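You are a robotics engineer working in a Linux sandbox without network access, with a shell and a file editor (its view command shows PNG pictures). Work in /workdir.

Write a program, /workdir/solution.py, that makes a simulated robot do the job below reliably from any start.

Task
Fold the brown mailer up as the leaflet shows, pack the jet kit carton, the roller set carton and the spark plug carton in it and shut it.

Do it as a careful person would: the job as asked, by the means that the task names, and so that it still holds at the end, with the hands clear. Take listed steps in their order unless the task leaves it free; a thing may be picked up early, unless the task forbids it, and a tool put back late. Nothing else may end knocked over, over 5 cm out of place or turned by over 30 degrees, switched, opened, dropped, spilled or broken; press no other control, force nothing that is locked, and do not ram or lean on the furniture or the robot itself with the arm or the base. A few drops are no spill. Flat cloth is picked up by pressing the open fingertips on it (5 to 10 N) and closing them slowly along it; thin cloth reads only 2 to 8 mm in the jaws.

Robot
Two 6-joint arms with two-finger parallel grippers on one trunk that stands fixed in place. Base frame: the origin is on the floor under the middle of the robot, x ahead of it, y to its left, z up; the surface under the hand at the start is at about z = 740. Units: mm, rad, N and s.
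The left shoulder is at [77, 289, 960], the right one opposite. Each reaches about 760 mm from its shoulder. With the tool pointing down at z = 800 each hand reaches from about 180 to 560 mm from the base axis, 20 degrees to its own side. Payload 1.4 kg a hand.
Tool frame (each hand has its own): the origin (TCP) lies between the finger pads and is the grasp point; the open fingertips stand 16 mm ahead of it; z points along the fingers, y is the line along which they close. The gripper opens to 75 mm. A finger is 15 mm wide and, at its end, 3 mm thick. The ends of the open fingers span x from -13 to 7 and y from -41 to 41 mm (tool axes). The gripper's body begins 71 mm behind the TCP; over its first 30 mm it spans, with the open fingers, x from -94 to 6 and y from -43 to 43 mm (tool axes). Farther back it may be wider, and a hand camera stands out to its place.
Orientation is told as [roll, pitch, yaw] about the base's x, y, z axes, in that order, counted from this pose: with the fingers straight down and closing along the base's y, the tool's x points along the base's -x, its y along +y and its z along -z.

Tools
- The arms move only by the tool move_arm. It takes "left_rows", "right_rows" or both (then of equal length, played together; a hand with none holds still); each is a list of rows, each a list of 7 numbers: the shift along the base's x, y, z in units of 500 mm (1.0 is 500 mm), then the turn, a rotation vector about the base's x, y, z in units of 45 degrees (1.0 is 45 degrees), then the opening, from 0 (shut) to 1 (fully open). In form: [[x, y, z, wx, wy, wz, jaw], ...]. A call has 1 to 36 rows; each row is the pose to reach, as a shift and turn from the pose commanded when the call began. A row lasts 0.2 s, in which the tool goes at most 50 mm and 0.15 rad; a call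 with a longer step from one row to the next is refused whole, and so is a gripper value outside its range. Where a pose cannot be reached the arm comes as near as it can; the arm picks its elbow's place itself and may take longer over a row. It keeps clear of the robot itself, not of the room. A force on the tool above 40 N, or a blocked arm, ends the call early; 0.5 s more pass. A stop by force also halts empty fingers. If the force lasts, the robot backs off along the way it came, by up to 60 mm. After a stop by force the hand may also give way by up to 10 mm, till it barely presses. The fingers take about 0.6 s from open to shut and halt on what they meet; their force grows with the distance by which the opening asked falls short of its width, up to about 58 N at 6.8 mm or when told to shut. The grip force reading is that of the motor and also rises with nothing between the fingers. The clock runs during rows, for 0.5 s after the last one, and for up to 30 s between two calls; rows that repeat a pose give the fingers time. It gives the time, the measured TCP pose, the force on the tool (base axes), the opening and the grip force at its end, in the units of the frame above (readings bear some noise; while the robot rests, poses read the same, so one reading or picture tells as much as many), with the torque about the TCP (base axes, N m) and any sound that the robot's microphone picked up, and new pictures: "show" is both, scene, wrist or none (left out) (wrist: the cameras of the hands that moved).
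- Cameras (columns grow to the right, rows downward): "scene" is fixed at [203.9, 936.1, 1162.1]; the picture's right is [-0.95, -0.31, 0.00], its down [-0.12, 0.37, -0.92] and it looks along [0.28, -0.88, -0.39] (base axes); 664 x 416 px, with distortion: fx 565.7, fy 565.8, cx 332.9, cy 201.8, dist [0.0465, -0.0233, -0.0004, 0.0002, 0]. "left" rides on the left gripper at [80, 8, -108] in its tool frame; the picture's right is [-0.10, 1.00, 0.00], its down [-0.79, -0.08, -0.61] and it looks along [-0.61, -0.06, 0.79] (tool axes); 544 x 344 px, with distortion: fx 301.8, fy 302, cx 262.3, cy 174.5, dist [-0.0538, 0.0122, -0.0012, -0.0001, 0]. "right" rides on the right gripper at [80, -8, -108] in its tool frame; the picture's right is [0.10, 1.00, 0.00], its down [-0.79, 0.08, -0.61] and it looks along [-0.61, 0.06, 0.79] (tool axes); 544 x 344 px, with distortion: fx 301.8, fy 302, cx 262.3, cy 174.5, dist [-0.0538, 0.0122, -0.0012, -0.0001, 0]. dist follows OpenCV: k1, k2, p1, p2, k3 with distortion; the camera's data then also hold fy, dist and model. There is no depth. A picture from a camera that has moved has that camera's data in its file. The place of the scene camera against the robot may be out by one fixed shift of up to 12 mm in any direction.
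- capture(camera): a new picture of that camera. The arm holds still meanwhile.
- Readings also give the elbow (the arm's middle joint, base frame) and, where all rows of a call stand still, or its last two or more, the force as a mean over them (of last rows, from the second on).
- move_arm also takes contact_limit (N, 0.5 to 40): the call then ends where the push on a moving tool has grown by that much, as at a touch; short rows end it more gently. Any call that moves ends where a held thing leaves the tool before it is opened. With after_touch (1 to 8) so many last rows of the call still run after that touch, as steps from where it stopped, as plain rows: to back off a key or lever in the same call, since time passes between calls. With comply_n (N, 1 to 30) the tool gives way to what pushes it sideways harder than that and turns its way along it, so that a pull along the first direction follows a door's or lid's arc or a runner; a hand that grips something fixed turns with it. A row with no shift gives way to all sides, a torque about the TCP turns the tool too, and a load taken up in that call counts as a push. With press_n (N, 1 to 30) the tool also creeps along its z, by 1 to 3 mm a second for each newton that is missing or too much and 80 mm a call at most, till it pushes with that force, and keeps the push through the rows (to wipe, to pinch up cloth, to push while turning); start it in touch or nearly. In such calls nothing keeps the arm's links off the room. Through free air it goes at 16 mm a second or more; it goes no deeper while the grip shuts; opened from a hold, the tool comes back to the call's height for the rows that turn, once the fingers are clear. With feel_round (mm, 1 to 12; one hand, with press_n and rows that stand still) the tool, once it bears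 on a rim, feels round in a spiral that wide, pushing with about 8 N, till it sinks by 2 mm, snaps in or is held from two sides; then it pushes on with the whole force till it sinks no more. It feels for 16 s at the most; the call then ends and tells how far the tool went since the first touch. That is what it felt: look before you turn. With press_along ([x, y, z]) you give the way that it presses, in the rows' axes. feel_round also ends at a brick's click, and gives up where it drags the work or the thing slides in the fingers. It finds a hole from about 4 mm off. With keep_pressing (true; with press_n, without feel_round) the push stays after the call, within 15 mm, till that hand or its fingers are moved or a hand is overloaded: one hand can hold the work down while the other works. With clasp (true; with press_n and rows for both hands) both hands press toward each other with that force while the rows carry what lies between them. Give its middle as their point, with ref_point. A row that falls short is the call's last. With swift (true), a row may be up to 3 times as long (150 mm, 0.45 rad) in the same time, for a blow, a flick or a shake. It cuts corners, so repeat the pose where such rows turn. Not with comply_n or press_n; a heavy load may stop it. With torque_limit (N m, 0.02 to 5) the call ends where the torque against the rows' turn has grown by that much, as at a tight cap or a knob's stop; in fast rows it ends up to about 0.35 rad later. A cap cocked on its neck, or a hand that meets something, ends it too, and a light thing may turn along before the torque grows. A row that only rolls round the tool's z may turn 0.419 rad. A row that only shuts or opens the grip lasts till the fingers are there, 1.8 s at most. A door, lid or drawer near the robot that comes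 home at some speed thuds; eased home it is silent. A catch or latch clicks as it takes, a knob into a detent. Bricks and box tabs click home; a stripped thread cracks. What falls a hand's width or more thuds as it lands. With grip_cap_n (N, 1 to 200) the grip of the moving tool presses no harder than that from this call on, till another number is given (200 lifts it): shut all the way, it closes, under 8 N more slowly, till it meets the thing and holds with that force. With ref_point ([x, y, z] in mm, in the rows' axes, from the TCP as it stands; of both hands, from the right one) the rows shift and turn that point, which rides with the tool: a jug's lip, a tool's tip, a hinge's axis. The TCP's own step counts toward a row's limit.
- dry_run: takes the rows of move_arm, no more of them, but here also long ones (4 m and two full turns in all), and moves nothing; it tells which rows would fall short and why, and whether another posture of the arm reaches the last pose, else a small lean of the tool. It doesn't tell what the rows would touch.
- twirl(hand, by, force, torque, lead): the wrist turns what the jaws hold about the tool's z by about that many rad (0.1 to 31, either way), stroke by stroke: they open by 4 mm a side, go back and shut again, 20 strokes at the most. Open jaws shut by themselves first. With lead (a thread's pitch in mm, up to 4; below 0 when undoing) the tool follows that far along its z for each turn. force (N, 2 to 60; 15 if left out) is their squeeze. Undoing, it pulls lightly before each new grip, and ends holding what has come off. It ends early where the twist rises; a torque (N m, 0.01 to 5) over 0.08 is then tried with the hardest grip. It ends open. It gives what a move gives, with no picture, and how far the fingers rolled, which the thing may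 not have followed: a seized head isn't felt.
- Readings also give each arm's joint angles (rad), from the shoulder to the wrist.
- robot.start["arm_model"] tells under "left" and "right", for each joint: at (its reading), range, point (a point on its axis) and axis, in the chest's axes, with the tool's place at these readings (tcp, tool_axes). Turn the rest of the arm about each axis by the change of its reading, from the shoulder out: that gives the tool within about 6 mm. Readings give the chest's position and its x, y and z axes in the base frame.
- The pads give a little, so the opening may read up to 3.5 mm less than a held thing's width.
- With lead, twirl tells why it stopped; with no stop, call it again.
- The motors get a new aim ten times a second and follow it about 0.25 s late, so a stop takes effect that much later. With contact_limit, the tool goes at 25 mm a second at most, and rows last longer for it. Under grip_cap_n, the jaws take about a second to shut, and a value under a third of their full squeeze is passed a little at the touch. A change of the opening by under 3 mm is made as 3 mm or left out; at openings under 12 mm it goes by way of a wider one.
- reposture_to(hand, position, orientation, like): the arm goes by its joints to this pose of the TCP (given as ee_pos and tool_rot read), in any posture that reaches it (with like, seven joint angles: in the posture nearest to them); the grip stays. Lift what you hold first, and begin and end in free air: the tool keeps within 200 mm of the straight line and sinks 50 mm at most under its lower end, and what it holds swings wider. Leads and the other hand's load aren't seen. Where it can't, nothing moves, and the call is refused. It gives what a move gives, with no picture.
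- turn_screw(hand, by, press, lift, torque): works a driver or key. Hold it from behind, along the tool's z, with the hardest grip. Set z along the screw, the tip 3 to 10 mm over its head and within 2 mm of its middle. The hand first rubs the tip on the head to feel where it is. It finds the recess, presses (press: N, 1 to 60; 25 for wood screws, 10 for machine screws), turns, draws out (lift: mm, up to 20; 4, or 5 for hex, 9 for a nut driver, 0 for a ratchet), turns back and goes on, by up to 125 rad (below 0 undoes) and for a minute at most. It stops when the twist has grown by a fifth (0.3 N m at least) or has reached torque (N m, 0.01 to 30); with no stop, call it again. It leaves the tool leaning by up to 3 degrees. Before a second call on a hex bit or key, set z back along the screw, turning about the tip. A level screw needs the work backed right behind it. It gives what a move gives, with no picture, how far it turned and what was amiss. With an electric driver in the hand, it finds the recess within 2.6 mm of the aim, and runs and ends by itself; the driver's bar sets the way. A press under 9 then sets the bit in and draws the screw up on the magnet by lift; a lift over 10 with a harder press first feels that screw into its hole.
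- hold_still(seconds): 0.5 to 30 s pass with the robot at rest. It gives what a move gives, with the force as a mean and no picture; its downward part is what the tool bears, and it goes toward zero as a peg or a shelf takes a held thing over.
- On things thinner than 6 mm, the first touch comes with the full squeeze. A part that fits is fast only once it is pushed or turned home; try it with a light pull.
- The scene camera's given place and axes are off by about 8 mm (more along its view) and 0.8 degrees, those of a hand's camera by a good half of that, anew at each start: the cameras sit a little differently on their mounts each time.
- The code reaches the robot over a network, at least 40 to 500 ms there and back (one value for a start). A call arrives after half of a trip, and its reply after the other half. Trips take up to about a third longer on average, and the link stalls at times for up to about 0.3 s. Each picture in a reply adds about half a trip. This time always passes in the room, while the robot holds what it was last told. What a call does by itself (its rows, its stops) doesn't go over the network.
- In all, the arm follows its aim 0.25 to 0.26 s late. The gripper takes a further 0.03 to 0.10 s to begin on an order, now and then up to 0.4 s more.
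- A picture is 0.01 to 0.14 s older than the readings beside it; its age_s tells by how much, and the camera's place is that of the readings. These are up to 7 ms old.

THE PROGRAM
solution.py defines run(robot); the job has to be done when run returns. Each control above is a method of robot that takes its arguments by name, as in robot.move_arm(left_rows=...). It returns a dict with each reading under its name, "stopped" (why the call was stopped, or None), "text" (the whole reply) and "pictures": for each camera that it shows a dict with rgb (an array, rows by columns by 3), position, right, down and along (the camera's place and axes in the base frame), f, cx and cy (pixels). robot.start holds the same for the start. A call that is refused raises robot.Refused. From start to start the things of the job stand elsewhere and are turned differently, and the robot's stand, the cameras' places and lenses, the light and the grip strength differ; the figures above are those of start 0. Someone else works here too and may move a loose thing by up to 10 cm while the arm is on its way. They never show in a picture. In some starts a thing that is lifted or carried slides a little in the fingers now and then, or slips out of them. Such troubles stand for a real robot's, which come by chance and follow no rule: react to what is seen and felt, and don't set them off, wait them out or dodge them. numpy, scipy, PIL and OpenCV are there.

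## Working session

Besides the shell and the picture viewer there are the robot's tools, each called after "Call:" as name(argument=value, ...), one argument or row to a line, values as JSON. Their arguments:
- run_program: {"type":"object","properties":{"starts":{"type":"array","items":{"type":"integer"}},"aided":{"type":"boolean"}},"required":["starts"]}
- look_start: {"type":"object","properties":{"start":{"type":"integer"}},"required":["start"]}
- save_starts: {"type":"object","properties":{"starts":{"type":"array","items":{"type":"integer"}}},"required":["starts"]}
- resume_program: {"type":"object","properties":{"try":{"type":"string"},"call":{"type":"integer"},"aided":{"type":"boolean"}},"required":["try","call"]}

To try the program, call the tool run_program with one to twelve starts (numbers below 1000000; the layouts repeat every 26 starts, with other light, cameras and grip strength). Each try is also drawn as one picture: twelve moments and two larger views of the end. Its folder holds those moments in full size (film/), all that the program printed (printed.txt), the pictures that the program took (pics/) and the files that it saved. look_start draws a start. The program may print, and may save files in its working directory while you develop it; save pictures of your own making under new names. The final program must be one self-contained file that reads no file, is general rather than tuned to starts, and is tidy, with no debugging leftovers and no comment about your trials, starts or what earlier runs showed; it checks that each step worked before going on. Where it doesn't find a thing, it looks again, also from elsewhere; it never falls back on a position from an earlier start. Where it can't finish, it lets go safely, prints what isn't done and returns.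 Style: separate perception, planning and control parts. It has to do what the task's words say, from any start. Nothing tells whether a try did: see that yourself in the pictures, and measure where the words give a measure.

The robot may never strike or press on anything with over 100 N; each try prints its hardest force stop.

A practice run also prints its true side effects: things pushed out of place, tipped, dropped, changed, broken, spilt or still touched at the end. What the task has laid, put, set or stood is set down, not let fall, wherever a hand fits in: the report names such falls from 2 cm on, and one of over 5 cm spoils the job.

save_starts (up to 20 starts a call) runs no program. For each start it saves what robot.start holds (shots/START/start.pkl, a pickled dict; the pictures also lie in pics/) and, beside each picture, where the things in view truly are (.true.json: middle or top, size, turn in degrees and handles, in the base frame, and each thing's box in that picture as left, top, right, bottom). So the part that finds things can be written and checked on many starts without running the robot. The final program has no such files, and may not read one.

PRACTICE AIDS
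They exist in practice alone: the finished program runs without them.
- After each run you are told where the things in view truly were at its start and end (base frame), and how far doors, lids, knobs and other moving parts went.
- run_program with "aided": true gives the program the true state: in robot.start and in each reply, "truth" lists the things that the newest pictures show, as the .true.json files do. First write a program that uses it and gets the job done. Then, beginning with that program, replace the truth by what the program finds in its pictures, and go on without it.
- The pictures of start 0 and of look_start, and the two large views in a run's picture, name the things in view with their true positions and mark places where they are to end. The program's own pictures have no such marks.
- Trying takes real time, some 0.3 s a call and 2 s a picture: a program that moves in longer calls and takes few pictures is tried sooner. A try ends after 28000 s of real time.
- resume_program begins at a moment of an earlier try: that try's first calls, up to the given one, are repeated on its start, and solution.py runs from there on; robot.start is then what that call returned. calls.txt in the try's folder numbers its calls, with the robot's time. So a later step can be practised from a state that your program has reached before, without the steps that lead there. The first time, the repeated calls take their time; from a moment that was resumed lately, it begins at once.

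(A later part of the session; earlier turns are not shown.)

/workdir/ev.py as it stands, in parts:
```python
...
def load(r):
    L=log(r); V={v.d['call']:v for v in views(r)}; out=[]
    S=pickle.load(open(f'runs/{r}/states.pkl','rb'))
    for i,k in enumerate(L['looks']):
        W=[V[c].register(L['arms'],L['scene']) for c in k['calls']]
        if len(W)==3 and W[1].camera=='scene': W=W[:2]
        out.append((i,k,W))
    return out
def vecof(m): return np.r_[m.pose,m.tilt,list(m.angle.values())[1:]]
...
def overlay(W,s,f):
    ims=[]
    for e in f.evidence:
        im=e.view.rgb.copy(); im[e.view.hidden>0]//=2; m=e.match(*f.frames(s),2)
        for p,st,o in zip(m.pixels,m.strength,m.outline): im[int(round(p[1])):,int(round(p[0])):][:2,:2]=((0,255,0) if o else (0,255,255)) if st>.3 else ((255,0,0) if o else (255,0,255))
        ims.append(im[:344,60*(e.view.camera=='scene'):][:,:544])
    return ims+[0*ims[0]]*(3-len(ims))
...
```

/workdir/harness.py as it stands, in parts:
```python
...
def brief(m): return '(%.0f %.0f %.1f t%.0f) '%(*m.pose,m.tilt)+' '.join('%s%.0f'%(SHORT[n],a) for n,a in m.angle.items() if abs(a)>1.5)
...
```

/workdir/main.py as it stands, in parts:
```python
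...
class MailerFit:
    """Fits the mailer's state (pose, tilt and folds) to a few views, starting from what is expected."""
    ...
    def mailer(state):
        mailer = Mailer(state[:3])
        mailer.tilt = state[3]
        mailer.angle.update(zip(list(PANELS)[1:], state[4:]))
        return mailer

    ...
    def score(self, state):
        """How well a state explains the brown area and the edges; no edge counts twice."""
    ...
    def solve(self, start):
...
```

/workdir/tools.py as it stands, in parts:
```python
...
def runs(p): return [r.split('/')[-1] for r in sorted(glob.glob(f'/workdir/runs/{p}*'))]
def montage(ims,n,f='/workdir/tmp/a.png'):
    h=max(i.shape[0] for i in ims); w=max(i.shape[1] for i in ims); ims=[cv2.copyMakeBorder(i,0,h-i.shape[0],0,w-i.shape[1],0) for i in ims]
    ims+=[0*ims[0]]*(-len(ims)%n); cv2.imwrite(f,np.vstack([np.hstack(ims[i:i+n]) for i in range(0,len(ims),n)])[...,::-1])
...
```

```bash
cd /workdir && cat > ov.py <<'EOF'
"""python3 ov.py RUN:i ... : overlay of estimator on recorded looks"""
from ev import *
ims=[]
for a in sys.argv[1:]:
    p,i=a.split(':'); r=[x for x in runs(p[:3]) if x.endswith('start'+p[3:])][0]
    _,k,W=load(r)[int(i)]
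    f=MailerFit(W,k['prior'],k['moved']); s,ag=f.solve(f.expected) if not hasattr(f,'best') else f.best()
    print(a,k['step'],'a%.2f'%ag); print(' prior',H.brief(k['prior'])); print(' true ',H.brief(k['true']),'%.0f'%f.score(vecof(k['true']))); print(' got  ',H.brief(f.mailer(s)),'%.0f'%f.score(s))
    ims+=overlay(W,s,f)
montage(ims,3)
EOF
ls runs | tail -6; python3 ov.py 061104:11 061128:0
```

```text
061_start104
061_start106
061_start113
061_start117
061_start120
061_start128
061104:11 roll the right side wall a0.94
 prior (402 15 -5.2 t0) fw88 bw89 lfe88 lbe89 rfe90 rbe97 row23
 true  (402 15 -5.1 t0) fw88 bw90 lfe88 lbe89 rfe90 rbe97 row48 rwt8 731
 got   (405 17 -5.1 t-0) fw87 bw90 lfe88 lbe90 rfe90 rbe98 row23 810
061128:0 bring the blank within reach a0.87
 prior (323 20 34.5 t0) 
 true  (323 20 34.5 t-0)  1852
 got   (322 21 34.6 t-0) lfe2 lwt11 liw15 row2 rwt-2 1858
```

View /workdir/tmp/a.png

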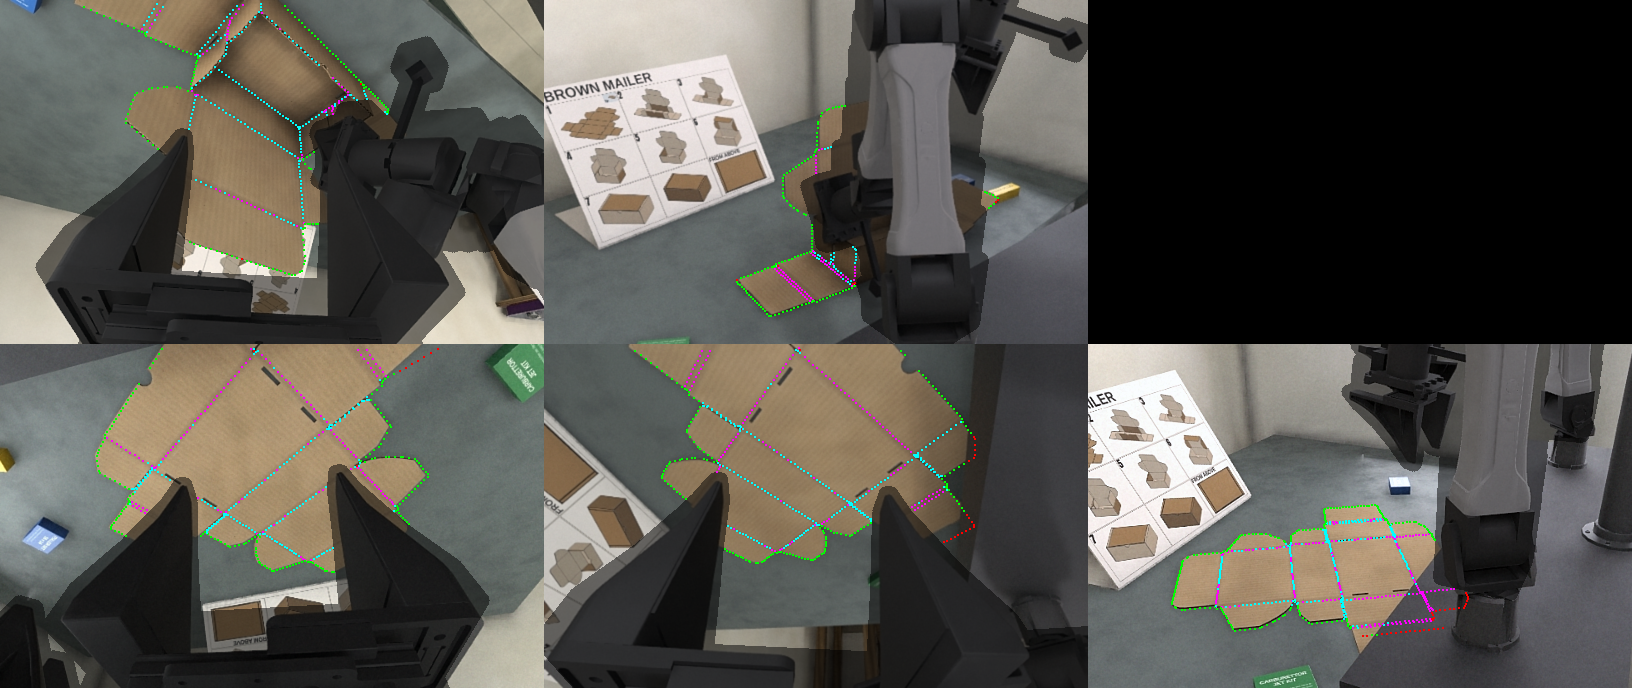

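```bash
cd /workdir && cat src/80_walls.py src/90_job.py
```

```text
FRONT, RIGHT = vec(-1, 0, 0), vec(0, -1, 0)


def flap_axes(outward, yaw, lean, pitch=0.0):
    """Tool axes with the wrist leaning outward, and by pitch toward the hand's camera."""
    return rot(np.cross(UP, outward) * np.radians(lean)) @ rot_z(yaw) @ DOWNWARD @ rot_y(-pitch)


def on_flap(pivot, outward, radius, angle, behind=0.0):
    """A point on a flap that hinges on the table, the way along the flap, and the way in which it folds."""
    along, folding = outward * cosd(angle) + UP * sind(angle), UP * cosd(angle) - outward * sind(angle)
    return vec(*pivot, CARD / 2) + radius * along - behind * folding, along, folding


class Skill:
    """What all skills share: the robot's motion, what has been seen, and ways to hold the mailer."""

    def __init__(self, motion, scout):
        self.motion, self.scout, self.world = motion, scout, motion.world

    @property
    def angle(self):
        return self.world.mailer.angle

    def near_side(self):
        return "left" if self.world.mailer.pose[1] > 0 else "right"

    def stance(self, worker):
        return Stance(self.motion, self.world.mailer.pose, worker)

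    @staticmethod
    def press(stance, spot, force):
        stance.move(hold=[spot.shifted(0, 0, 25)])
        stance.move(hold=[spot, spot.pushing(0, 0, -force)], step=6)

    @staticmethod
    def unpress(stance, spot):
        stance.move(hold=[spot])
        stance.move(hold=[spot.shifted(0, 0, 30), spot.shifted(0, 10, 120)])


class WallFolder(Skill):
    """Turns the flat blank into an open box."""

    LEVER_V = -72

    def slide_blank(self, target):
        """Drags the flat blank toward a pose with one fingertip of either hand."""
        motion, start = self.motion, self.world.mailer.pose
        for share in (1, 0.6, 0.3, 0.15):
            end = start + share * (target - start)
            spots = drag_spots(motion.arms, self.world, start, end)
            if spots:
                break
        else:
            raise Trouble("the blank lies out of reach")
        paths = {}
        for name, spot in spots.items():
            motion.hands[name].use(FINGERTIP)
            track = np.array([place(pose, spot) for pose in np.linspace(start, end, 9)])
            paths[name] = [Way(point, easy_axes(motion.arms[name], point), 0, 2.2 * heading - 5 * UP)
                           for point, heading in zip(track, unit(np.gradient(track, axis=0)))]
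        firsts = {name: path[0].relaxed() for name, path in paths.items()}
        motion.reach({name: way.shifted(0, 0, 60) for name, way in firsts.items()})
        motion.move({name: [way.shifted(0, 0, 10), way, way.pushing(0, 0, -5)] for name, way in firsts.items()}, 12)
        motion.sweep(paths)
        lasts = {name: motion.where(name).opened(0) for name in HANDS}
        motion.move({name: [way.pushing(0, 0, -5), way, way.shifted(0, 0, 80)] for name, way in lasts.items()})
        self.world.mailer.pose = end

    def start_front_wall(self):
        """Levers the front of the blank off the table, slips a finger under it and swings the wall up."""
        stance, v = self.stance(self.near_side()), self.LEVER_V
        stance.work_with(FULL_GAP / 2)
        anchor = Way(vec(92, -10, 2), hand_axes(-25, 0, 38), 0)

        def finger(u, z, lean, push=(0, 0, 0)):
            return Way(vec(u, v, z), flap_axes(FRONT, 90, lean), FULL_GAP, push)

        def lever(lean, follow, depth, top, push):
            def edge(angle):
                at = on_flap((61.5, v), FRONT, 191, angle + 0.3 * depth, 2.5)[0]
                slope = angle + min(angle / 2, 7)
                return finger(at[0], at[2] - depth, lean + follow * slope, push * vec(cosd(slope), 0, -sind(slope)))

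            stance.move([finger(-143, 30, lean), finger(-141, 9, lean)])
            stance.move([finger(-139, -1, lean, (0, 0, -6))], step=8)
            stance.move([finger(-131, -1, lean, (push, 0, -6))] * 2 + [edge(0)] * 3,
                        [anchor.pushing(3 - push, 0, -20)], step=4)
            stance.move([edge(angle) for angle in range(top + 1)], step=4)
            self.motion.pause(4)
            low = edge(0.3 * top).relaxed()
            stance.move([edge(angle) for angle in np.arange(top, 0.65 * top, -2)]
                        + [low, finger(low.at[0] - 22, low.at[2], lean)], step=8)
            stance.move(hold=[anchor.pushing(0, 0, -20)])

        stance.reach(finger(-150, 60, 4).shifted(0, -30, 0), anchor.shifted(0, 20, 90))
        self.press(stance, anchor, 20)
        if self.angle["back wall"] < 3:
            lever(lean=3.5, follow=-0.4, depth=0, top=23, push=6.0)
        if self.angle["back wall"] < 9:
            lever(lean=15, follow=0.25, depth=7, top=44, push=4.5)
        stance.move([finger(-138, 24, 13), finger(-128, 9, 16), finger(-110, 4, 25),
                     finger(-110, -1, 25, (1, 0, -4))], step=10)
        anchor, before = Way(vec(28, 20, 2), hand_axes(-20, 5, 34), 0), anchor
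        stance.move(hold=[before, before.shifted(0, 0, 45), anchor.shifted(0, 0, 45)], step=15)
        self.press(stance, anchor, 22)
        stance.move([self.behind_front_wall(angle, FULL_GAP) for angle in range(25, 91, 5)], step=8)
        stance.move([finger(-130, 45, 18), finger(-130, 100, 18)], step=15)
        self.unpress(stance, anchor)

    def behind_front_wall(self, angle, gap):
        lean = np.interp(angle, [110, 130], [25, 20])
        axes = flap_axes(FRONT, 90, lean)
        at, along, folding = on_flap((-61.5, self.LEVER_V), FRONT, 72, angle, CARD / 2)
        return Way(at + 17 * (axes[:, 2] if angle < 90 - lean else -along), axes, gap,
                   4 * folding - along * np.interp(angle, [30, 70], [3, 0]))

    def crease_front_wall(self, top):
        """Bends the front wall far enough over for it to spring back upright."""
        stance = self.stance(self.near_side())
        stance.work_with(-3)
        anchor = Way(vec(28, 20, 2), hand_axes(-20, 5, 34), 0)
        ready = Way(vec(-125, self.LEVER_V, 35), flap_axes(FRONT, 90, 12), 0)
        stance.reach(ready.shifted(0, 0, 70), anchor.shifted(0, 10, 100))
        self.press(stance, anchor, 22)
        stance.move([ready], step=20)
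        stance.move([self.behind_front_wall(angle, 0) for angle in np.linspace(55, top, 20)], step=8)
        end = self.behind_front_wall(top, 0)
        stance.move([end.pushing(*np.interp(top, [125, 148, 160], [5, 16, 23]) * unit(unit(end.push) - UP))] * 3)
        self.motion.pause(7)
        back = [self.behind_front_wall(angle, 0).relaxed() for angle in np.linspace(top - 8, 70, 4)]
        stance.move(back + [back[-1].shifted(-10, 0, 60)], step=10)
        self.unpress(stance, anchor)

    def crease_back_ear(self, side, top):
        """Folds a back ear over with one open finger while its wall is still low."""
        stance, u = self.stance(side), 103
        stance.work_with(-FULL_GAP / 2)
        anchor = Way(vec(-15, 35, 2), hand_axes(-30, -5, 32), 0)
        rise = UP * (u - 61.5) * np.tan(np.radians(self.angle["back wall"]))

        def finger(at, lean=30, push=(0, 0, 0)):
            return Way(vec(*at), rot_y(-14) @ flap_axes(RIGHT, 0, lean), FULL_GAP, push)

        def behind(angle):
            lean = np.interp(angle, [0, 60, 90, 150], [30, 40, 40, 20])
            at, along, folding = on_flap((u, -100), RIGHT, 56, angle, CARD / 2)
            way = finger(at + rise * np.interp(angle, [90, 150], [1.2, 0.5]), lean,
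                         1.5 * folding - along * np.interp(angle, [20, 60], [3.5, 0]))
            overlap = np.interp(angle, [0, 50], [6, 13])
            return way.backed(-overlap) if angle < 90 - lean else way.shifted(*-overlap * along)

        stance.reach(finger((u - 30, -190, 100)), anchor.shifted(10, 0, 125))
        stance.move([finger((u, -172, 12))], [anchor.shifted(8, 0, 40)])
        self.press(stance, anchor, 18)
        stance.move([finger((u, -166, 0), push=(0, 0, -4))], step=6)
        stance.move([finger((u, -152, 0), push=(0, 3.5, -3))] * 2, step=4)
        for first, last in ((0, 50), (50, 120), (120, top)):
            stance.move([behind(angle) for angle in np.linspace(first, last, 12)], step=8)
        self.motion.pause(7)
        back = [behind(angle).relaxed() for angle in np.linspace(top, 70, 8)]
        stance.move(back + [finger(back[-1].at + vec(-20, -15, 60))], step=10)
        self.unpress(stance, anchor)

    def crease_front_ear(self, side, top):
        """Swings a front ear round the end of its standing wall, which the other hand grips."""
        stance = self.stance(side)

        def on_wall(tilt, angle, gap=0, radius=50):
            at = on_flap((-61.5, 62 + 0.4 * (radius - 50)), FRONT, radius, angle)[0]
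            return Way(REAR + rot_y(tilt) @ (at - REAR), rot_y(tilt + angle - 90) @ hand_axes(-90, 0, 22), gap)

        def behind(angle, distance=4.5):
            along, folding = vec(sind(angle), -cosd(angle), 0), vec(cosd(angle), sind(angle), 0)
            return Way(vec(-64, -100, 35) + 43 * along - distance * folding,
                       flap_axes(-folding, max(angle - 90, -70), 18), 0, 1.5 * folding)

        tilt, wall = self.world.mailer.tilt, self.angle["front wall"]
        ready = behind(0, 35).relaxed()
        stance.reach(ready.shifted(0, 0, 100), on_wall(tilt, wall, 38, 115))
        stance.move([ready], [on_wall(tilt, wall, 38)], step=20)
        stance.move(hold=[on_wall(tilt, wall)] * 4 + [on_wall(0, 85), on_wall(0, 85).pushing(0, 0, -8)], step=8)
        lifted = [stance.to_base(way) for way in [on_wall(0, 88), on_wall(tilt, 90)] + [on_wall(tilt, 88, 38)] * 3
                  + [on_wall(tilt, 88, 38, 115)]]
        stance.follow_holder()
        stance.sweep([behind(angle) for angle in np.linspace(0, top, 20)], stride=4, limit=4)
        self.motion.pause(7)
        back = [behind(angle).relaxed() for angle in np.linspace(top, 60, 8)]
        stance.move(back, step=10)
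        stance.move([back[-1].shifted(0, 0, 100)])
        self.motion.move({stance.holder: lifted}, step=15)

    def turn_back_wall(self):
        """Grips the left back ear and turns the back wall up as far as the wrist allows; keeps the grip."""
        stance = self.stance("left")
        start = self.angle["back wall"]

        def on_ear(angle, gap=0):
            at = on_flap((61.5, -100), -FRONT, 46, angle, -28)[0]
            return Way(at, hand_axes(0, start - angle - 3), gap)

        ready = on_ear(start, 38)
        stance.reach(Way(ready.at + vec(-25, 0, 75), hand_axes(0, -20), 38))
        stance.move([ready.shifted(0, 0, 40), ready], step=15)
        stance.move([on_ear(start)] * 5)
        if not 0.5 < self.motion.opening("left") < 6:
            print("ear grip", self.motion.opening("left"))
        end = min(start + 63, 90)
        stance.move([on_ear(angle).pushing(0, 0, -8) for angle in np.linspace(start, end, 16)]
                    + [on_ear(end).pushing(0, 0, -12)])
        return end

    def trim_back_wall(self, change, force=12):
        """Turns the gripped back wall on, or back."""
        stance = self.stance("left")
        grip = stance.from_base(self.motion.hands["left"].goal)
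        turns = [rot_y(-angle) for angle in np.linspace(0, change, 2 + int(abs(change) / 4))]
        stance.move([Way(REAR + turn @ (grip.at - REAR), turn @ grip.axes, 0, (0, 0, -force)) for turn in turns])

    def let_go(self, name, away=(-10, 0, 90)):
        stance = self.stance(name)
        grip = stance.from_base(self.motion.hands[name].goal).relaxed()
        stance.move([grip] * 2 + [grip.opened(32)] * 4 + [grip.opened(32).shifted(*away)], step=25)

    def raise_back_wall(self):
        """Leaves the left hand holding the back wall upright."""
        weight = Way(vec(-25, 160, 2), hand_axes(0, 0, 25), 0)
        for _ in range(4):
            stance = self.stance("left")
            stance.reach(hold=weight.shifted(0, 10, 110))
            self.press(stance, weight, 6)
            for _ in range(3):
                self.scout.look(("tilt", "back wall"), hands=("left",))
                end = self.turn_back_wall()
                if end > 86:
                    break
                self.motion.pause(5)
                self.trim_back_wall(-25, force=3)
                self.let_go("left", (-30, 0, 70))
            self.unpress(stance, weight)
            self.angle["back wall"] = end
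            for _ in range(3):
                self.scout.look(("back wall",), hands=("right",))
                miss = 87.5 - self.angle["back wall"]
                if abs(miss) < 2.5:
                    return
                if abs(miss) > 12:
                    break
                self.trim_back_wall(miss)
            self.let_go("left")
            self.scout.look(("tilt", "back wall"))
        raise Trouble("the back wall does not come up")

    def grip_side_wall(self, side):
        stance = self.stance(side)
        grip = Way(vec(-8, -100, 35), flap_axes(RIGHT, 0, 0, 25), 38)
        stance.reach(grip.shifted(-25, -5, 95))
        stance.move([grip], step=20)
        stance.move([grip.opened(0)] * 4 + [grip.opened(0).pushing(0, 0, -6)])

    def start_side_wall(self, side):
        """Rolls the box a little with the holding hand, slips a finger under the side flap and lifts it."""
        stance, u = self.stance(side), -8
        stance.work_with(-FULL_GAP / 2)
        grip, edge = stance.from_base(self.motion.hands[stance.holder].goal), vec(0, 104, 0)

        def rolled(angle, force):
            return Way(edge + rot_x(-angle) @ (grip.at - edge), rot_x(-angle) @ grip.axes, 0, (0, 0, -force))

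        def under(angle):
            at, along, folding = on_flap((u, -103.3), RIGHT, 148, angle, CARD / 2)
            way = Way(at, flap_axes(RIGHT, 0, 36, 12), FULL_GAP, folding - along)
            return way.backed(-18)

        outside = under(0)._replace(at=vec(u, -268, 4)).relaxed()
        stance.reach(outside.shifted(0, 0, 90))
        stance.move([outside], step=25)
        stance.move(hold=[rolled(angle, 6) for angle in (0, 2, 4, 6, 8)])
        stance.move([outside.shifted(0, 32, 0)], step=8)
        stance.move(hold=[rolled(4, 6), rolled(0, 6), rolled(0, 12)], step=8)
        stance.move([under(angle) for angle in range(8, 57, 4)], step=10)
        self.motion.pause(2)
        back = [under(angle).relaxed() for angle in (45, 35, 25)]
        stance.move(back + [back[-1].shifted(0, -35, -5), back[-1].shifted(0, -45, 90)], step=15)

    def roll_side_wall(self, side, creased):
        """Raises the outer wall, leads the inner wall over the ears and tells whether its tabs clicked home."""
        stance, u = self.stance(side), -8

        def rising(angle):
            at, _, folding = on_flap((u, -103.3), RIGHT, np.interp(angle, [0, 50], [138, 128]), angle,
                                     np.interp(angle, [0, 50], [0, 4]))
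            return Way(at, flap_axes(RIGHT, 0, np.interp(angle, [10, 35], [42, 50]), 25), 0, folding)

        def over(angle):
            folding = vec(0, cosd(angle), -sind(angle))
            at = (vec(u, -101.5, 75) + 50 * vec(0, sind(angle), cosd(angle))
                  - folding * np.interp(angle, [0, 90, 135], [5, 2, 0]))
            axes = flap_axes(RIGHT, 0, np.interp(angle, [0, 30, 90, 135], [50, 50, 30, 0]), 25)
            gap = np.interp(angle, [0, 30, 60, 90, 135], [0, 45, 68, 64, 40])
            return Way(at - axes[:, 1] * gap / 2, axes, gap, folding * np.interp(angle, [90, 135], [2, 0]))

        def astride(z, gap, lean=0):
            v = -104.8 + max(gap, 14) / 2 - (75 - z) * sind(lean) * gap / 36
            return Way(vec(u, v, z), flap_axes(RIGHT, 0, -lean, 25), gap)

        def curled(angle):
            way = Way(on_flap((u, -103.3), RIGHT, 55, angle, CARD / 2)[0], flap_axes(RIGHT, 0, 50, 25), FULL_GAP)
            return way.shifted(*way.axes[:, 1] * FULL_GAP / 2)

        if creased:
            path = [curled(angle) for angle in range(35, 91, 5)] + [over(angle) for angle in np.linspace(90, 135, 7)]
        else:
            path = [rising(angle) for angle in range(10, 91, 5)] + [over(angle) for angle in np.linspace(0, 135, 19)]
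        ready = path[0].relaxed().shifted(0, -50 if creased else -12, 0)
        stance.reach(ready.shifted(0, 0, 110))
        stance.move([ready], step=25)
        stance.move(path, step=12)
        stance.move([astride(30, 36), astride(10, 36, 5)], step=6)
        self.motion.sounds = ""
        for gap in (28, 20, 14):
            stance.move([astride(12, gap + 4, 5), astride(12, gap, 5)])
        for squeeze, lean in ((12, 4), (12, 7), (25, 1), (25, 4)):
            # The tabs ride on the base until they are over their slots; a light, sliding grip draws them in.
            if "click" not in self.motion.sounds:
                stance.move([astride(16, 0, lean)] * 6, grip_cap_n=squeeze)
                stance.move([astride(16, 0, lean)] * 2 + [astride(9, 0, lean).pushing(0, -1.5, -12)] * 2, grip_cap_n=5)
                stance.move([astride(9, 14, lean).pushing(0, -1.5, -3)] * 3)
        free = astride(14, 0).shifted(0, -2, 0).opened(30)
        stance.move([free] * 3 + [free.shifted(-22, 0, 110)], grip_cap_n=200)
        return "click" in self.motion.sounds


# ======================================================================================================
# The job
# ======================================================================================================

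class Job:
    """Runs the skills in their order, looks at what each one did, and repeats it where it fell short."""

    SET_PER_DEGREE = 0.6  # the share of a bend that a crease keeps

    def __init__(self, robot):
        self.world = World()
        self.motion = Motion(robot, self.world)
        self.scout = Scout(self.motion)
        self.walls, self.packer, self.lid = (skill(self.motion, self.scout)
                                             for skill in (WallFolder, Packer, LidCloser))

    @property
    def angle(self):
        return self.world.mailer.angle

    def steps(self):
        return [("find the mailer and the cartons", self.scout.survey),
                ("bring the blank within reach", self.position_blank),
                ("fold up the front wall", self.fold_front_wall),
                *[(f"fold in the {side} back ear", partial(self.fold_back_ear, side)) for side in HANDS],
                *[(f"fold in the {side} front ear", partial(self.fold_front_ear, side)) for side in HANDS],
                ("fold up the back wall", self.walls.raise_back_wall),
                *[(f"roll the {side} side wall", partial(self.fold_side_wall, side)) for side in HANDS[::-1]],
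                *[(f"pack the {name} carton", partial(self.pack, name)) for name in CARTONS],
                ("fold the tuck", self.fold_tuck),
                *[(f"fold the {side} wing", partial(self.fold_wing, side)) for side in HANDS],
                ("crease the lid", self.fold_lid),
                ("shut the lid", self.shut_lid)]

    def position_blank(self):
        scout = self.scout
        target = working_pose(self.world.table, self.world.cartons.values())
        area = swept_area(self.world.mailer.pose, target)
        room = self.world.table.distances(area)
        for name in CARTONS:
            if self.world.table.read(room, self.world.cartons[name].footprint()).min() < 12:
                self.packer.set_aside(name, area)
        for _ in range(6):
            if (np.abs(target - self.world.mailer.pose) < vec(7, 25, 4)).all():
                break
            self.walls.slide_blank(target)
            scout.look(("pose",))
        scout.calibrate(8)

    def crease(self, panel, bend, tops, rests, moved=()):
        """Bends a panel over, farther each time, until it comes to rest in the wanted range."""
        top, most = tops
        for _ in range(3):
            before = self.angle[panel]
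            if before >= rests[0]:
                return
            bend(top)
            self.angle[panel] = np.mean(rests)
            self.scout.look((panel, *moved))
            if self.angle[panel] > rests[0] - 25:
                top = min(most, top + (np.mean(rests) - self.angle[panel]) / self.SET_PER_DEGREE)
        if self.angle[panel] < rests[0] - 12:
            raise Trouble(f"the {panel} does not stay folded")

    def fold_front_wall(self):
        if self.angle["front wall"] < 25:
            self.walls.start_front_wall()
            self.angle.update({"front wall": 50.0, "back wall": 13.0})
            self.world.mailer.tilt = 13.0
            self.scout.look(("tilt", "back wall", "front wall"))
        if self.angle["front wall"] < 25:
            raise Trouble("no finger gets under the front wall")
        self.crease("front wall", self.walls.crease_front_wall, (148, 160), (80, 92),
                    ("left front ear", "right front ear"))

    def fold_back_ear(self, side):
        self.crease(f"{side} back ear", partial(self.walls.crease_back_ear, side), (160, 172), (80, 98))

    def fold_front_ear(self, side):
        self.crease(f"{side} front ear", partial(self.walls.crease_front_ear, side), (150, 165), (78, 96),
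                    ("front wall",))

    def fold_side_wall(self, side):
        walls, panels = self.walls, [f"{side} {part}" for part in ("outer wall", "wall top", "inner wall")]
        if side == "left":
            walls.grip_side_wall("right")
        elif self.motion.opening("left") > 10:
            walls.raise_back_wall()
        if self.angle[panels[0]] < 14:
            walls.start_side_wall(side)
            self.angle[panels[0]] = 23.0
            self.scout.look(panels[:1], hands=(side,))
        if self.angle[panels[0]] < 14:
            raise Trouble(f"no finger gets under the {side} side wall")
        for _ in range(3):
            if walls.roll_side_wall(side, creased=self.angle[panels[1]] + self.angle[panels[2]] > 40):
                break
            self.angle.update(zip(panels, (52.0, 48.0, 65.0)))
            self.scout.look(panels, hands=(side,))
        else:
            raise Trouble(f"the {side} side wall does not lock")
        self.angle.update(zip(panels, (90.0, 82.0, 98.0)))
        walls.let_go(OTHER[side])
        self.scout.look(("back wall",))

    def pack(self, name):
        if not any(map(self.packer.in_box, self.world.cartons.values())):
            self.lid.centre_box()
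        if not self.packer.in_box(self.world.cartons[name]):
            self.packer.pack(name)
        carton = find_carton(self.scout.look()[:2], self.scout.colours, name, CARD)
        if not (carton and self.packer.in_box(carton)):
            carton = self.scout.search_carton(name)
        print("packed", unplace(self.world.mailer.pose, place(carton.pose, UP)), carton)
        self.world.cartons[name] = carton
        if not self.packer.in_box(carton):
            raise Trouble(f"the {name} carton is not in the mailer")

    def fold_tuck(self):
        self.lid.centre_box()
        self.crease("tuck", self.lid.crease_tuck, (116, 130), (48, 70), ("lid",))

    def fold_wing(self, side):
        self.lid.centre_box()
        self.crease(f"{side} wing", partial(self.lid.crease_wing, side), (163, 174), (88, 102), ("lid",))

    def fold_lid(self):
        self.lid.centre_box()
        self.crease("lid", self.lid.crease_lid, (38, 55), (9, 23), ("tuck",))

    def shut_lid(self):
        self.lid.shut()
        self.angle.update(lid=90.0, tuck=90.0)
        self.scout.look(("lid", "tuck"))
        if self.angle["lid"] + self.angle["back wall"] < 174:
            raise Trouble("the lid does not stay shut")

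    def attempt(self, step, tries=4):
        """Runs a step.  After a mishap the hands let go, the mailer is looked for anew and the step starts over."""
        for left in reversed(range(tries)):
            try:
                return step()
            except Trouble as trouble:
                print("RETRY", trouble)
                self.motion.withdraw()
                if not left:
                    raise
            if self.world.table:
                self.scout.look(("pose", "tilt", *list(PANELS)[1:]))


def run(robot):
    job = Job(robot)
    steps = job.steps()
    for done, (_, step) in enumerate(steps):
        try:
            job.attempt(step)
        except Trouble as trouble:
            print(f"Stopped: {trouble}.  Not done: {'; '.join(name for name, _ in steps[done:])}.")
            return
    job.scout.park()
```

```bash
cd /workdir && cat src/85_pack.py src/35_table.py
```

```text
class Packer(Skill):
    """Moves cartons about the table and into the box."""

    GRIP_FORCE = 10

    def choose_grip(self, carton, pitches):
        """The cost, hand, yaw and pitch of the easiest grip."""
        options = []
        for name, arm in self.motion.arms.items():
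            crossing = max(0, -SIGN[name] * unplace(self.world.mailer.pose, place(carton.pose, UP))[1]) / 40
            for rank, pitch in enumerate(pitches):
                cost, yaw = carton_grip(arm, self.world, carton, pitch)
                options.append((cost + crossing + 0.5 * rank, name, yaw, pitch))
        return min(options)

    def in_box(self, carton):
        u, v, _ = np.abs(unplace(self.world.mailer.pose, place(carton.pose, UP)))
        return u < 61 and v < 100

    def pick_up(self, name, pitches):
        """Takes a carton after a last close look at it; returns the hand and its pitch."""
        scout, motion = self.scout, self.motion
        for _ in range(4):
            carton = self.world.cartons[name]
            _, hand, yaw, pitch = self.choose_grip(carton, pitches)
            grip = Way(place(carton.pose, vec(0, 0, carton.floor + 6)), grip_axes(yaw, pitch), FULL_GAP, 0 * UP)
            motion.swing({OTHER[hand]: parked(motion.arms[OTHER[hand]])})
            motion.hands[hand].use(FINGERTIP)
            motion.reach({hand: grip.shifted(0, 0, 100)})
            motion.move({hand: [grip.backed(10).shifted(0, 0, 40)]})
            seen = find_carton([scout.capture(hand)], scout.colours, name, carton.floor)
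            if seen and np.abs(np.r_[seen.pose[:2] - carton.pose[:2], wrap(seen.pose[2] - yaw, 180)]).max() < 20:
                break
            motion.move({hand: [grip.shifted(0, 0, 100)]})
            self.world.cartons[name] = seen or scout.search_carton(name)
        else:
            raise Trouble(f"the {name} carton keeps moving")
        self.world.cartons[name] = seen
        width = seen.size[1]
        grip = Way(place(seen.pose, vec(0, 0, seen.floor + 6)), grip_axes(yaw + wrap(seen.pose[2] - yaw, 180), pitch),
                   min(width + 22, FULL_GAP), 0 * UP)
        motion.move({hand: [grip.shifted(0, 0, 28), grip]}, step=14)
        motion.move({hand: [grip.opened(0)] * 4}, grip_cap_n=self.GRIP_FORCE)
        print("grip", name, hand, pitch, motion.opening(hand))
        if abs(motion.opening(hand) - width) > 6:
            raise Trouble(f"the hand missed the {name} carton")
        return hand, pitch

    @contextmanager
    def carrying(self, name, hand):
        """Lifts a gripped carton, watches for its slipping out, and notes where the hand last had it."""
        motion = self.motion
        motion.carrying = True
        try:
            motion.move({hand: [motion.hands[hand].goal.shifted(0, 0, 30)]}, step=15)
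            yield
        finally:
            motion.carrying = False
            at, axes = motion.where(hand)[:2]
            pose = np.r_[at[:2], np.degrees(np.arctan2(-axes[0, 1], axes[1, 1]))]
            self.world.cartons[name] = self.world.cartons[name]._replace(pose=pose)

    def set_aside(self, name, keep_clear):
        """Moves a carton to a free, handy place."""
        scout, motion = self.scout, self.motion
        pitches = (30, 15, 45, 0, 55)
        others = [carton.footprint() for carton in self.world.cartons.values() if carton.name != name]
        hand, pitch = self.pick_up(name, pitches)
        spot = free_spot(motion.arms[hand], self.world, self.world.cartons[name], keep_clear + others, pitch)
        if spot is None:
            raise Trouble(f"there is no free place for the {name} carton")
        down = Way(place(spot.pose, vec(0, 0, 5)), grip_axes(spot.pose[2], pitch), 0, 0 * UP)
        with self.carrying(name, hand):
            motion.reach({hand: down.shifted(0, 0, 36)})
            motion.move({hand: [down, down.pushing(0, 0, -2)]}, step=8)
        free = down.opened(min(spot.size[1] + 20, FULL_GAP))
        motion.move({hand: [free] * 3 + [free.shifted(0, 0, 30), free.backed(10).shifted(0, 0, 45)]}, grip_cap_n=200)
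        self.world.cartons[name] = find_carton([scout.capture(hand)], scout.colours, name) or scout.search_carton(name)

    def pack(self, name):
        """Sets a carton down in the box and nudges it to its side."""
        pitches = (30, 35, 25)
        if self.choose_grip(self.world.cartons[name], pitches)[0] > 2.5:
            self.set_aside(name, [footprint(self.world.mailer.pose)])
        hand, pitch = self.pick_up(name, pitches)
        stance = self.stance(hand)
        width = self.world.cartons[name].size[1]
        slot = -SIGN[hand] * CARTONS[name].slot
        down = Way(vec(3, 36 * slot, CARD + 5), hand_axes(0, -pitch), 0)
        with self.carrying(name, hand):
            stance.reach(down._replace(at=vec(-15, -190, 45)))
            stance.move([down._replace(at=vec(-15, -175, 100)), down.shifted(-8, 0, 92), down.shifted(0, 0, 70)])
            stance.move([down, down.pushing(0, 0, -2)], step=10)
        free = down.opened(width + 8)
        stance.move([free] * 3, grip_cap_n=200)
        if slot:
            free = Way(down.at + vec(0, 19 * slot, 7), rot_x(12 * slot) @ down.axes, free.gap)
            stance.move([free.pushing(0, 0.5 * slot, 0), free.shifted(0, -4 * slot, 0)], step=4)
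            free = free.shifted(0, -4 * slot, 0)
        stance.move([free.shifted(0, -5 * slot, 25), free.shifted(-15, -15 * slot, 110)], step=20)


def toward_lid(angle):
    """The direction of a panel that hangs on the upright back wall, folded by angle in all."""
    return vec(-sind(angle), 0, cosd(angle))


class LidCloser(Skill):
    """Creases the lid's tuck and wings and shuts the lid."""

    LID = 119.5

    def hinge(self, v):
        """A point on the lid's hinge."""
        return on_flap((61.5, v), -FRONT, 73.2, self.angle["back wall"])[0]

    def lid_lean(self):
        return self.angle["lid"] + self.angle["back wall"] - 90

    @staticmethod
    def on_front_wall(gap, height=50):
        return Way(vec(-61.5 - 0.035 * height, 62 + 0.4 * (height - 50), height), hand_axes(-90, 0, 22), gap)

    def grip_front_wall(self, stance):
        stance.reach(hold=self.on_front_wall(38, 125))
        stance.move(hold=[self.on_front_wall(38)], step=20)
        stance.move(hold=[self.on_front_wall(0)] * 4 + [self.on_front_wall(0).pushing(0, 0, -14)])

    def release_front_wall(self, stance):
        stance.move(hold=[self.on_front_wall(0)] + [self.on_front_wall(38)] * 4 + [self.on_front_wall(38, 125)], step=20)
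        stance.move(hold=[self.on_front_wall(38, 150).shifted(-10, 90, 0)])

    def centre_box(self):
        """Slides the box by its front wall to where both hands reach it well."""
        start = self.world.mailer.pose
        end = box_pose(self.world.table, start)
        if (np.abs(end - start) < vec(12, 25, 5)).all():
            return
        stance = self.stance("right")
        self.grip_front_wall(stance)
        stance.move(hold=[self.on_front_wall(0)])
        self.motion.move({"left": [Stance(self.motion, pose, "right").to_base(self.on_front_wall(0))
                                   for pose in np.linspace(start, end, 6)]}, step=8)
        self.world.mailer.pose = end
        self.release_front_wall(self.stance("right"))
        self.scout.look()

    @contextmanager
    def held_down(self, stance):
        """Holds the box down by the outer edge of its side wall, out of the lid's way."""
        spot = Way(vec(-10, 103, 74), hand_axes(0, -15, 28), 8)
        stance.reach(hold=spot.shifted(-20, 40, 55))
        stance.move(hold=[spot.shifted(0, 0, 25), spot.shifted(0, 0, 7)], step=10)
        spot = spot.shifted(0, (spot.at - stance.tip(stance.holder))[1], 0)
        stance.move(hold=[spot, spot.pushing(0, -1, -15)], step=4)
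        self.check_hold(stance)
        yield
        self.unpress(stance, spot)

    def check_hold(self, stance):
        if np.linalg.norm(self.motion.lag(stance.holder)) > 11:
            raise Trouble("the holding hand has lost the box")

    def crease_tuck(self, top):
        """Grips the tuck and turns it about its crease, leaning the lid back as it goes."""
        stance = self.stance("right")
        start = vec(self.lid_lean(), self.angle["tuck"])

        def on_tuck(lid, tuck, gap=0, force=0.0):
            at = self.hinge(-52) + self.LID * toward_lid(lid) + 30 * toward_lid(lid + tuck)
            return Way(at, rot_y(-lid - tuck) @ hand_axes(90, 0, -45), gap, -force * toward_lid(lid + 90))

        self.grip_front_wall(stance)
        stance.reach(on_tuck(*start, 45).backed(95))
        stance.move([on_tuck(*start, 45)], step=25)
        stance.move([on_tuck(*start)] * 3)
        stance.move([on_tuck(*state, 0, 2.8) for state in np.linspace(start, (-30, top), 24)])
        self.motion.pause(6)
        stance.move([on_tuck(*state) for state in np.linspace((-30, top), (-12, 70), 8)])
        free = on_tuck(-12, 70, 38)
        stance.move([free] * 4 + [free.backed(100)])
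        self.release_front_wall(stance)

    def crease_wing(self, side, top):
        """Swings a wing round the lid's edge with one finger and pinches it against the lid."""
        stance, z = self.stance(side), 124
        hinge = self.hinge(0)
        u = hinge[0] - (z - hinge[2]) * np.tan(np.radians(self.lid_lean()))
        axes = hand_axes(-90, 0, -42)

        def behind(angle):
            along, opening = vec(-sind(angle), -cosd(angle), 0), vec(cosd(angle), -sind(angle), 0)
            turned = rot_z(np.interp(angle, [0, 60], [15, 0])) @ axes
            at = (vec(u - np.interp(angle, [0, 15, 45, 70, 110], [0, 7, 8, 5, 0]), -92.3, z)
                  + np.interp(angle, [45, 90, 135], [46, 43, 38]) * along + np.interp(angle, [45, 90], [6, 2]) * opening)
            gap = np.interp(angle, [0, 90, 135], [20, 65, 40])
            return Way(at + turned[:, 1] * gap / 2, turned, gap,
                       -opening * np.interp(angle, [40, 100, 135], [3.5, 2.5, 1]))

        def astride(gap):
            return Way(vec(u + CARD / 2 - min(gap, 30) / 2, -55, z), axes, gap)

        self.grip_front_wall(stance)
        ready = behind(0).relaxed().shifted(18, 0, 0)
        stance.reach(ready._replace(at=vec(-10, -200, 140)))
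        stance.move([ready.shifted(0, -50, 0), ready])
        for first in (0, 45, 90):
            stance.move([behind(angle) for angle in np.linspace(first, first + 45, 7)], step=8)
        stance.move([astride(gap) for gap in np.linspace(36, 4.6 + 0.6 * (180 - top), 7)])
        self.motion.pause(6)
        free = astride(FULL_GAP)
        stance.move([astride(gap) for gap in (20, 30, 45, 60)] + [free] * 2)
        stance.move([free.shifted(0, -75, 10), free.shifted(-50, -140, 60)], step=20)
        self.release_front_wall(stance)

    def crease_lid(self, top):
        """Bends the lid forward with the fingertips from behind."""
        stance, hinge = self.stance("right"), self.hinge(-25)

        def behind(angle, force=0.0):
            at = hinge + 102 * toward_lid(angle) - np.interp(angle, [-12, 32], [18, 4]) * toward_lid(angle + 90)
            return Way(at, rot_y(-15) @ hand_axes(90, 0, -30), 0, force * toward_lid(angle + 90))

        start = self.lid_lean()
        ready = behind(start).shifted(10, 0, 0)
        with self.held_down(stance):
            stance.reach(ready.shifted(-50, -130, 30))
            stance.move([ready.shifted(0, -90, 0), ready])
            stance.sweep([behind(angle, 2.5) for angle in np.linspace(start, top, 12)], limit=3)
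            self.motion.pause(4)
            stance.move([behind(angle) for angle in np.linspace(top, 0.3 * top, 6)], step=12)
            stance.move([behind(0.3 * top).shifted(0, -30, 40), behind(0.3 * top).shifted(-40, -130, 40)])

    def shut(self):
        """Leads the tuck down behind the front wall with one finger, then presses the lid with the other."""
        stance, hinge = self.stance("right"), self.hinge(-25)

        def on_tuck(lid, tuck):
            axes = rot_y(min(-3, 90 - lid - tuck / 2)) @ hand_axes(90, 0, -30)
            tuck_folding, lid_folding = toward_lid(lid + tuck + 90), toward_lid(lid + 90)
            at = hinge + self.LID * toward_lid(lid) + 40 * toward_lid(lid + tuck) - 2 * tuck_folding
            gap = ((at - hinge) @ lid_folding + CARD / 2) / (axes[:, 1] @ lid_folding)
            gap = np.clip(gap + np.interp(40 * toward_lid(lid + tuck) @ axes[:, 2], [8, 24], [22, 4]), 0, FULL_GAP)
            tuck_force = 4 * np.clip((tuck - 59) / 42, 0, 1)
            lid_force = max(0, 170 - tuck_force * (40 + self.LID * cosd(tuck))) / 85 * (lid > 10)
            return Way(at - axes[:, 1] * gap / 2, axes, gap, tuck_force * tuck_folding + lid_force * lid_folding)

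        def on_lid(lid, force):
            axes = rot_y(-12) @ hand_axes(90, 0, -30)
            return Way(hinge + radius * toward_lid(lid) + axes[:, 1] * 32, axes, 64, force * toward_lid(lid + 90))

        states = [(self.lid_lean(), self.angle["tuck"])]
        states += [state for state in ((12, 85), (30, 100), (48, 112), (62, 112), (72, 106))
                   if state[0] > min(states[0][0] + 5, 60)]
        path = [on_tuck(*state) for a, b in zip(states, states[1:]) for state in np.linspace(a, b, 7)[1:]]
        radius = np.linalg.norm(path[-1].at - path[-1].axes[:, 1] * path[-1].gap / 2 - hinge)
        ready = on_tuck(*states[0]).relaxed().opened(64)
        with self.held_down(stance):
            stance.reach(ready.shifted(-20, -110, 40))
            stance.move([ready.shifted(0, -70, 40), ready.shifted(0, 0, 30)])
            stance.sweep(path, stride=2, tolerance=14)
            self.check_hold(stance)
            stance.sweep([on_lid(lid, 2.5) for lid in np.linspace(72, 88, 6)], stride=1, tolerance=16)
            stance.move([on_lid(90, 4)] * 3 + [on_lid(90, 8)] * 2, step=6)
            self.motion.pause(6)
            stance.move([on_lid(90, 0), on_lid(90, 0).shifted(-20, -40, 110)], step=10)


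def table_colour(views, pose):
    """The log colour of the table round the flat blank."""
    flat, normals = border_samples(cv2.convexHull(OUTLINE.astype(np.float32))[:, 0], 8.0)
    ring = place(pose, at_height(flat + 20 * normals, 0))
    samples = []
    for view in views:
        pixels, seen = view.project(ring)
        samples += list(pick(view.log_colour(1.5), pixels)[seen & (pick(view.hidden, pixels) == 0)])
    return np.median(samples, 0) if samples else vec(4.6, 4.7, 4.7)


def relative_colour(view, table, blur):
    """Hue (degrees), saturation and log brightness, all counted from the table's colour."""
    colour = view.log_colour(blur) - table.astype(np.float32)
    red, yellow = colour[..., 0] - colour[..., 1], colour[..., 1] - colour[..., 2]
    return np.degrees(np.arctan2(yellow, red)), np.hypot(red, yellow), colour[..., 1]


def bare_table(saturation, brightness):
    """Pixels of the table's colour, and sheens that join them without an edge."""
    plain = (saturation < 0.05) & (np.abs(brightness) < 0.45)
    smooth = (saturation < 0.07) & (brightness > 0) & (np.hypot(*np.gradient(brightness)) < 0.015)
    labels = cv2.connectedComponents(smooth.astype(np.uint8), connectivity=4)[1]
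    share = np.bincount(labels.ravel(), plain.ravel()) / np.maximum(np.bincount(labels.ravel()), 1)
    return plain | smooth & (share[labels] > 0.25)


class TableMap:
    """Which parts of the table are seen to be free, what stands on it, and where its front edge runs."""

    CELL, REACH, CENTRE = 5.0, 750.0, vec(350, 0)

    def __init__(self, views, colours, footprints):
        self.grid = table_grid(self.CENTRE, self.REACH, self.CELL)
        votes, counts = np.zeros((2,) + self.grid.shape[:2])
        for view in views:
            _, saturation, brightness = relative_colour(view, colours[view.camera], 2.0)
            pixels, seen = view.project(self.grid)
            seen &= (pick(view.hidden, pixels) == 0) & (unit(view.eye - self.grid)[..., 2] > 0.35)
            votes += seen * pick(bare_table(saturation, brightness).astype(np.float32), pixels)
            counts += seen * np.where(pick(brightness, pixels) < -0.3, 0.2, 1)
        free = ((votes > 0.4 * counts) | (self.distances(footprints) < 20)).astype(np.uint8)
        for operation in (cv2.MORPH_CLOSE, cv2.MORPH_OPEN):
            free = cv2.morphologyEx(free, operation, cv2.getStructuringElement(cv2.MORPH_ELLIPSE, (9, 9)))
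        border = max(cv2.findContours(free, cv2.RETR_EXTERNAL, cv2.CHAIN_APPROX_NONE)[0], key=cv2.contourArea)
        free = cv2.fillPoly(np.zeros_like(free), [border], 1)
        self.inward, self.edge = self.front_edge(self.grid[border[:, 0, 1], border[:, 0, 0], :2])
        beyond = self.distances([cv2.convexHull(np.vstack(footprints)[:, :2].astype(np.float32))[:, 0]]) > 30
        blocked = ((free == 0) & (counts >= 1) & beyond & (self.depth(self.grid) > 80)).astype(np.uint8)
        blocked = cv2.morphologyEx(blocked, cv2.MORPH_OPEN, np.ones((5, 5)))
        self.room = self.inset(1 - blocked)
        self.support = self.inset(free)

    @staticmethod
    def front_edge(border):
        """The line facing the robot along which most of the free area's border runs."""
        best = (-1, None, None)
        for angle in range(-60, 61):
            inward = vec(cosd(angle), sind(angle))
            depths = np.sort(border @ inward)
            near = np.searchsorted(depths, depths + 15) - np.arange(len(depths))
            k = np.argmax(near - 0.5 * np.arange(len(depths)))
            if near[k] - 0.5 * k > best[0]:
                best = (near[k] - 0.5 * k, inward, depths[k] + 7)
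        return best[1:]

    def depth(self, points):
        """How far points lie behind the front edge."""
        return points[..., :2] @ self.inward - self.edge

    def cells(self, points):
        return (np.asarray(points)[..., 1::-1] - self.CENTRE[::-1] + self.REACH) / self.CELL

    def read(self, layer, points):
        return pick(layer, self.cells(points))

    def distances(self, polygons):
        """A layer with the distance to the nearest of the polygons."""
        outside = np.ones(self.grid.shape[:2], np.uint8)
        for polygon in polygons:
            cv2.fillPoly(outside, [np.round(self.cells(polygon)).astype(np.int32)], 0)
        return self.inset(outside)

    def inset(self, mask):
        return np.minimum(cv2.distanceTransform(mask, cv2.DIST_L2, 5), len(mask)) * self.CELL


Blob = namedtuple("Blob", "view centre vividness extents whole")
COMPASS = np.array([(cosd(angle), sind(angle)) for angle in range(0, 360, 10)])


def carton_blobs(view, table, name):
    """Patches of a carton's colour: their extents all round, and which of those nothing cuts off."""
    kind = CARTONS[name]
    hue, saturation, brightness = relative_colour(view, table, 1.0)
    strength = saturation * (hue > kind.hues[0]) * (hue < kind.hues[1])
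    strength *= (brightness > -1.3) & (view.hidden == 0)
    mask = cv2.morphologyEx((strength > kind.saturation).astype(np.uint8), cv2.MORPH_OPEN, np.ones((2, 2)))
    count, labels = cv2.connectedComponents(cv2.dilate(mask, np.ones((9, 9))))
    cut = cv2.dilate(np.pad(view.hidden[1:-1, 1:-1], 1, constant_values=1), np.ones((7, 7)))
    blobs = []
    for label in np.nonzero(np.bincount(labels[mask > 0], minlength=count) > 40)[0]:
        patch = strength * (labels == label)
        pale, vivid = np.percentile(patch[patch > kind.saturation], (30, 70))
        pixels = np.argwhere(patch > max(kind.saturation, min(0.65 * pale, 0.45 * vivid)))[:, ::-1]
        hull = cv2.convexHull(pixels.astype(np.int32))[:, 0]
        shadow = view.on_plane(hull, TABLE + 12)[:, :2].astype(np.float32)
        if vivid > 1.6 * kind.saturation and 400 < cv2.contourArea(shadow) < 12000:
            reach = hull @ COMPASS.T
            farthest = hull[reach.argmax(0)]
            blobs.append(Blob(view, (shadow.min(0) + shadow.max(0)) / 2, vivid, reach.max(0),
                              cut[farthest[:, 1], farthest[:, 0]] == 0))
    return blobs


def fit_carton(name, blobs, floor):
    """The carton that best fits patches of its colour, and the mean miss in mm."""
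    def misses(pose, size):
        corners = Carton(name, pose, size, floor).corners()
        rows = []
        for blob in blobs:
            excess = (blob.view.project(corners)[0] @ COMPASS.T).max(0) - blob.extents
            scale = np.linalg.norm(blob.view.eye - corners.mean(0)) / blob.view.focal[0]
            rows.append(scale * np.where(blob.whole, excess, np.minimum(excess, 0)))
        return np.concatenate(rows)

    a, b, c = CARTONS[name].size
    fits = []
    for size, doubt in (((a, b, c), 1.0), ((a, c, b), 1.5), ((b, c, a), 2.0)):
        yaw = min(range(0, 180, 15), key=lambda turn: np.std(misses(np.r_[blobs[0].centre, turn], size)))
        fit = least_squares(misses, np.r_[blobs[0].centre, yaw], args=(size,), loss="soft_l1", ftol=1e-3)
        miss = np.abs(fit.fun).sum() / sum(blob.whole.sum() for blob in blobs)
        fits.append((Carton(name, fit.x, size, floor), miss * doubt))
    return min(fits, key=lambda fit: fit[1])


def find_carton(views, colours, name, floor=0.0):
    """The carton as the views show it; None if they do not show it well enough."""
    blobs = [blob for view in views for blob in carton_blobs(view, colours[view.camera], name)]
    blobs.sort(key=lambda blob: np.linalg.norm(blob.view.eye[:2] - blob.centre) - 15 * blob.whole.sum())
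    best, best_score = None, 0.0
    while blobs and blobs[0].whole.sum() >= 16:
        near = [np.linalg.norm(blob.centre - blobs[0].centre) < 45 for blob in blobs]
        group = [blob for blob, member in zip(blobs, near) if member]
        blobs = [blob for blob, member in zip(blobs, near) if not member]
        carton, miss = fit_carton(name, [b for b in group if b.view.camera == group[0].view.camera][:2], floor)
        score = min(len(group), 3) * (5.5 - miss) * group[0].vividness ** 2
        if score > best_score:
            best, best_score = carton, score
    return best
```

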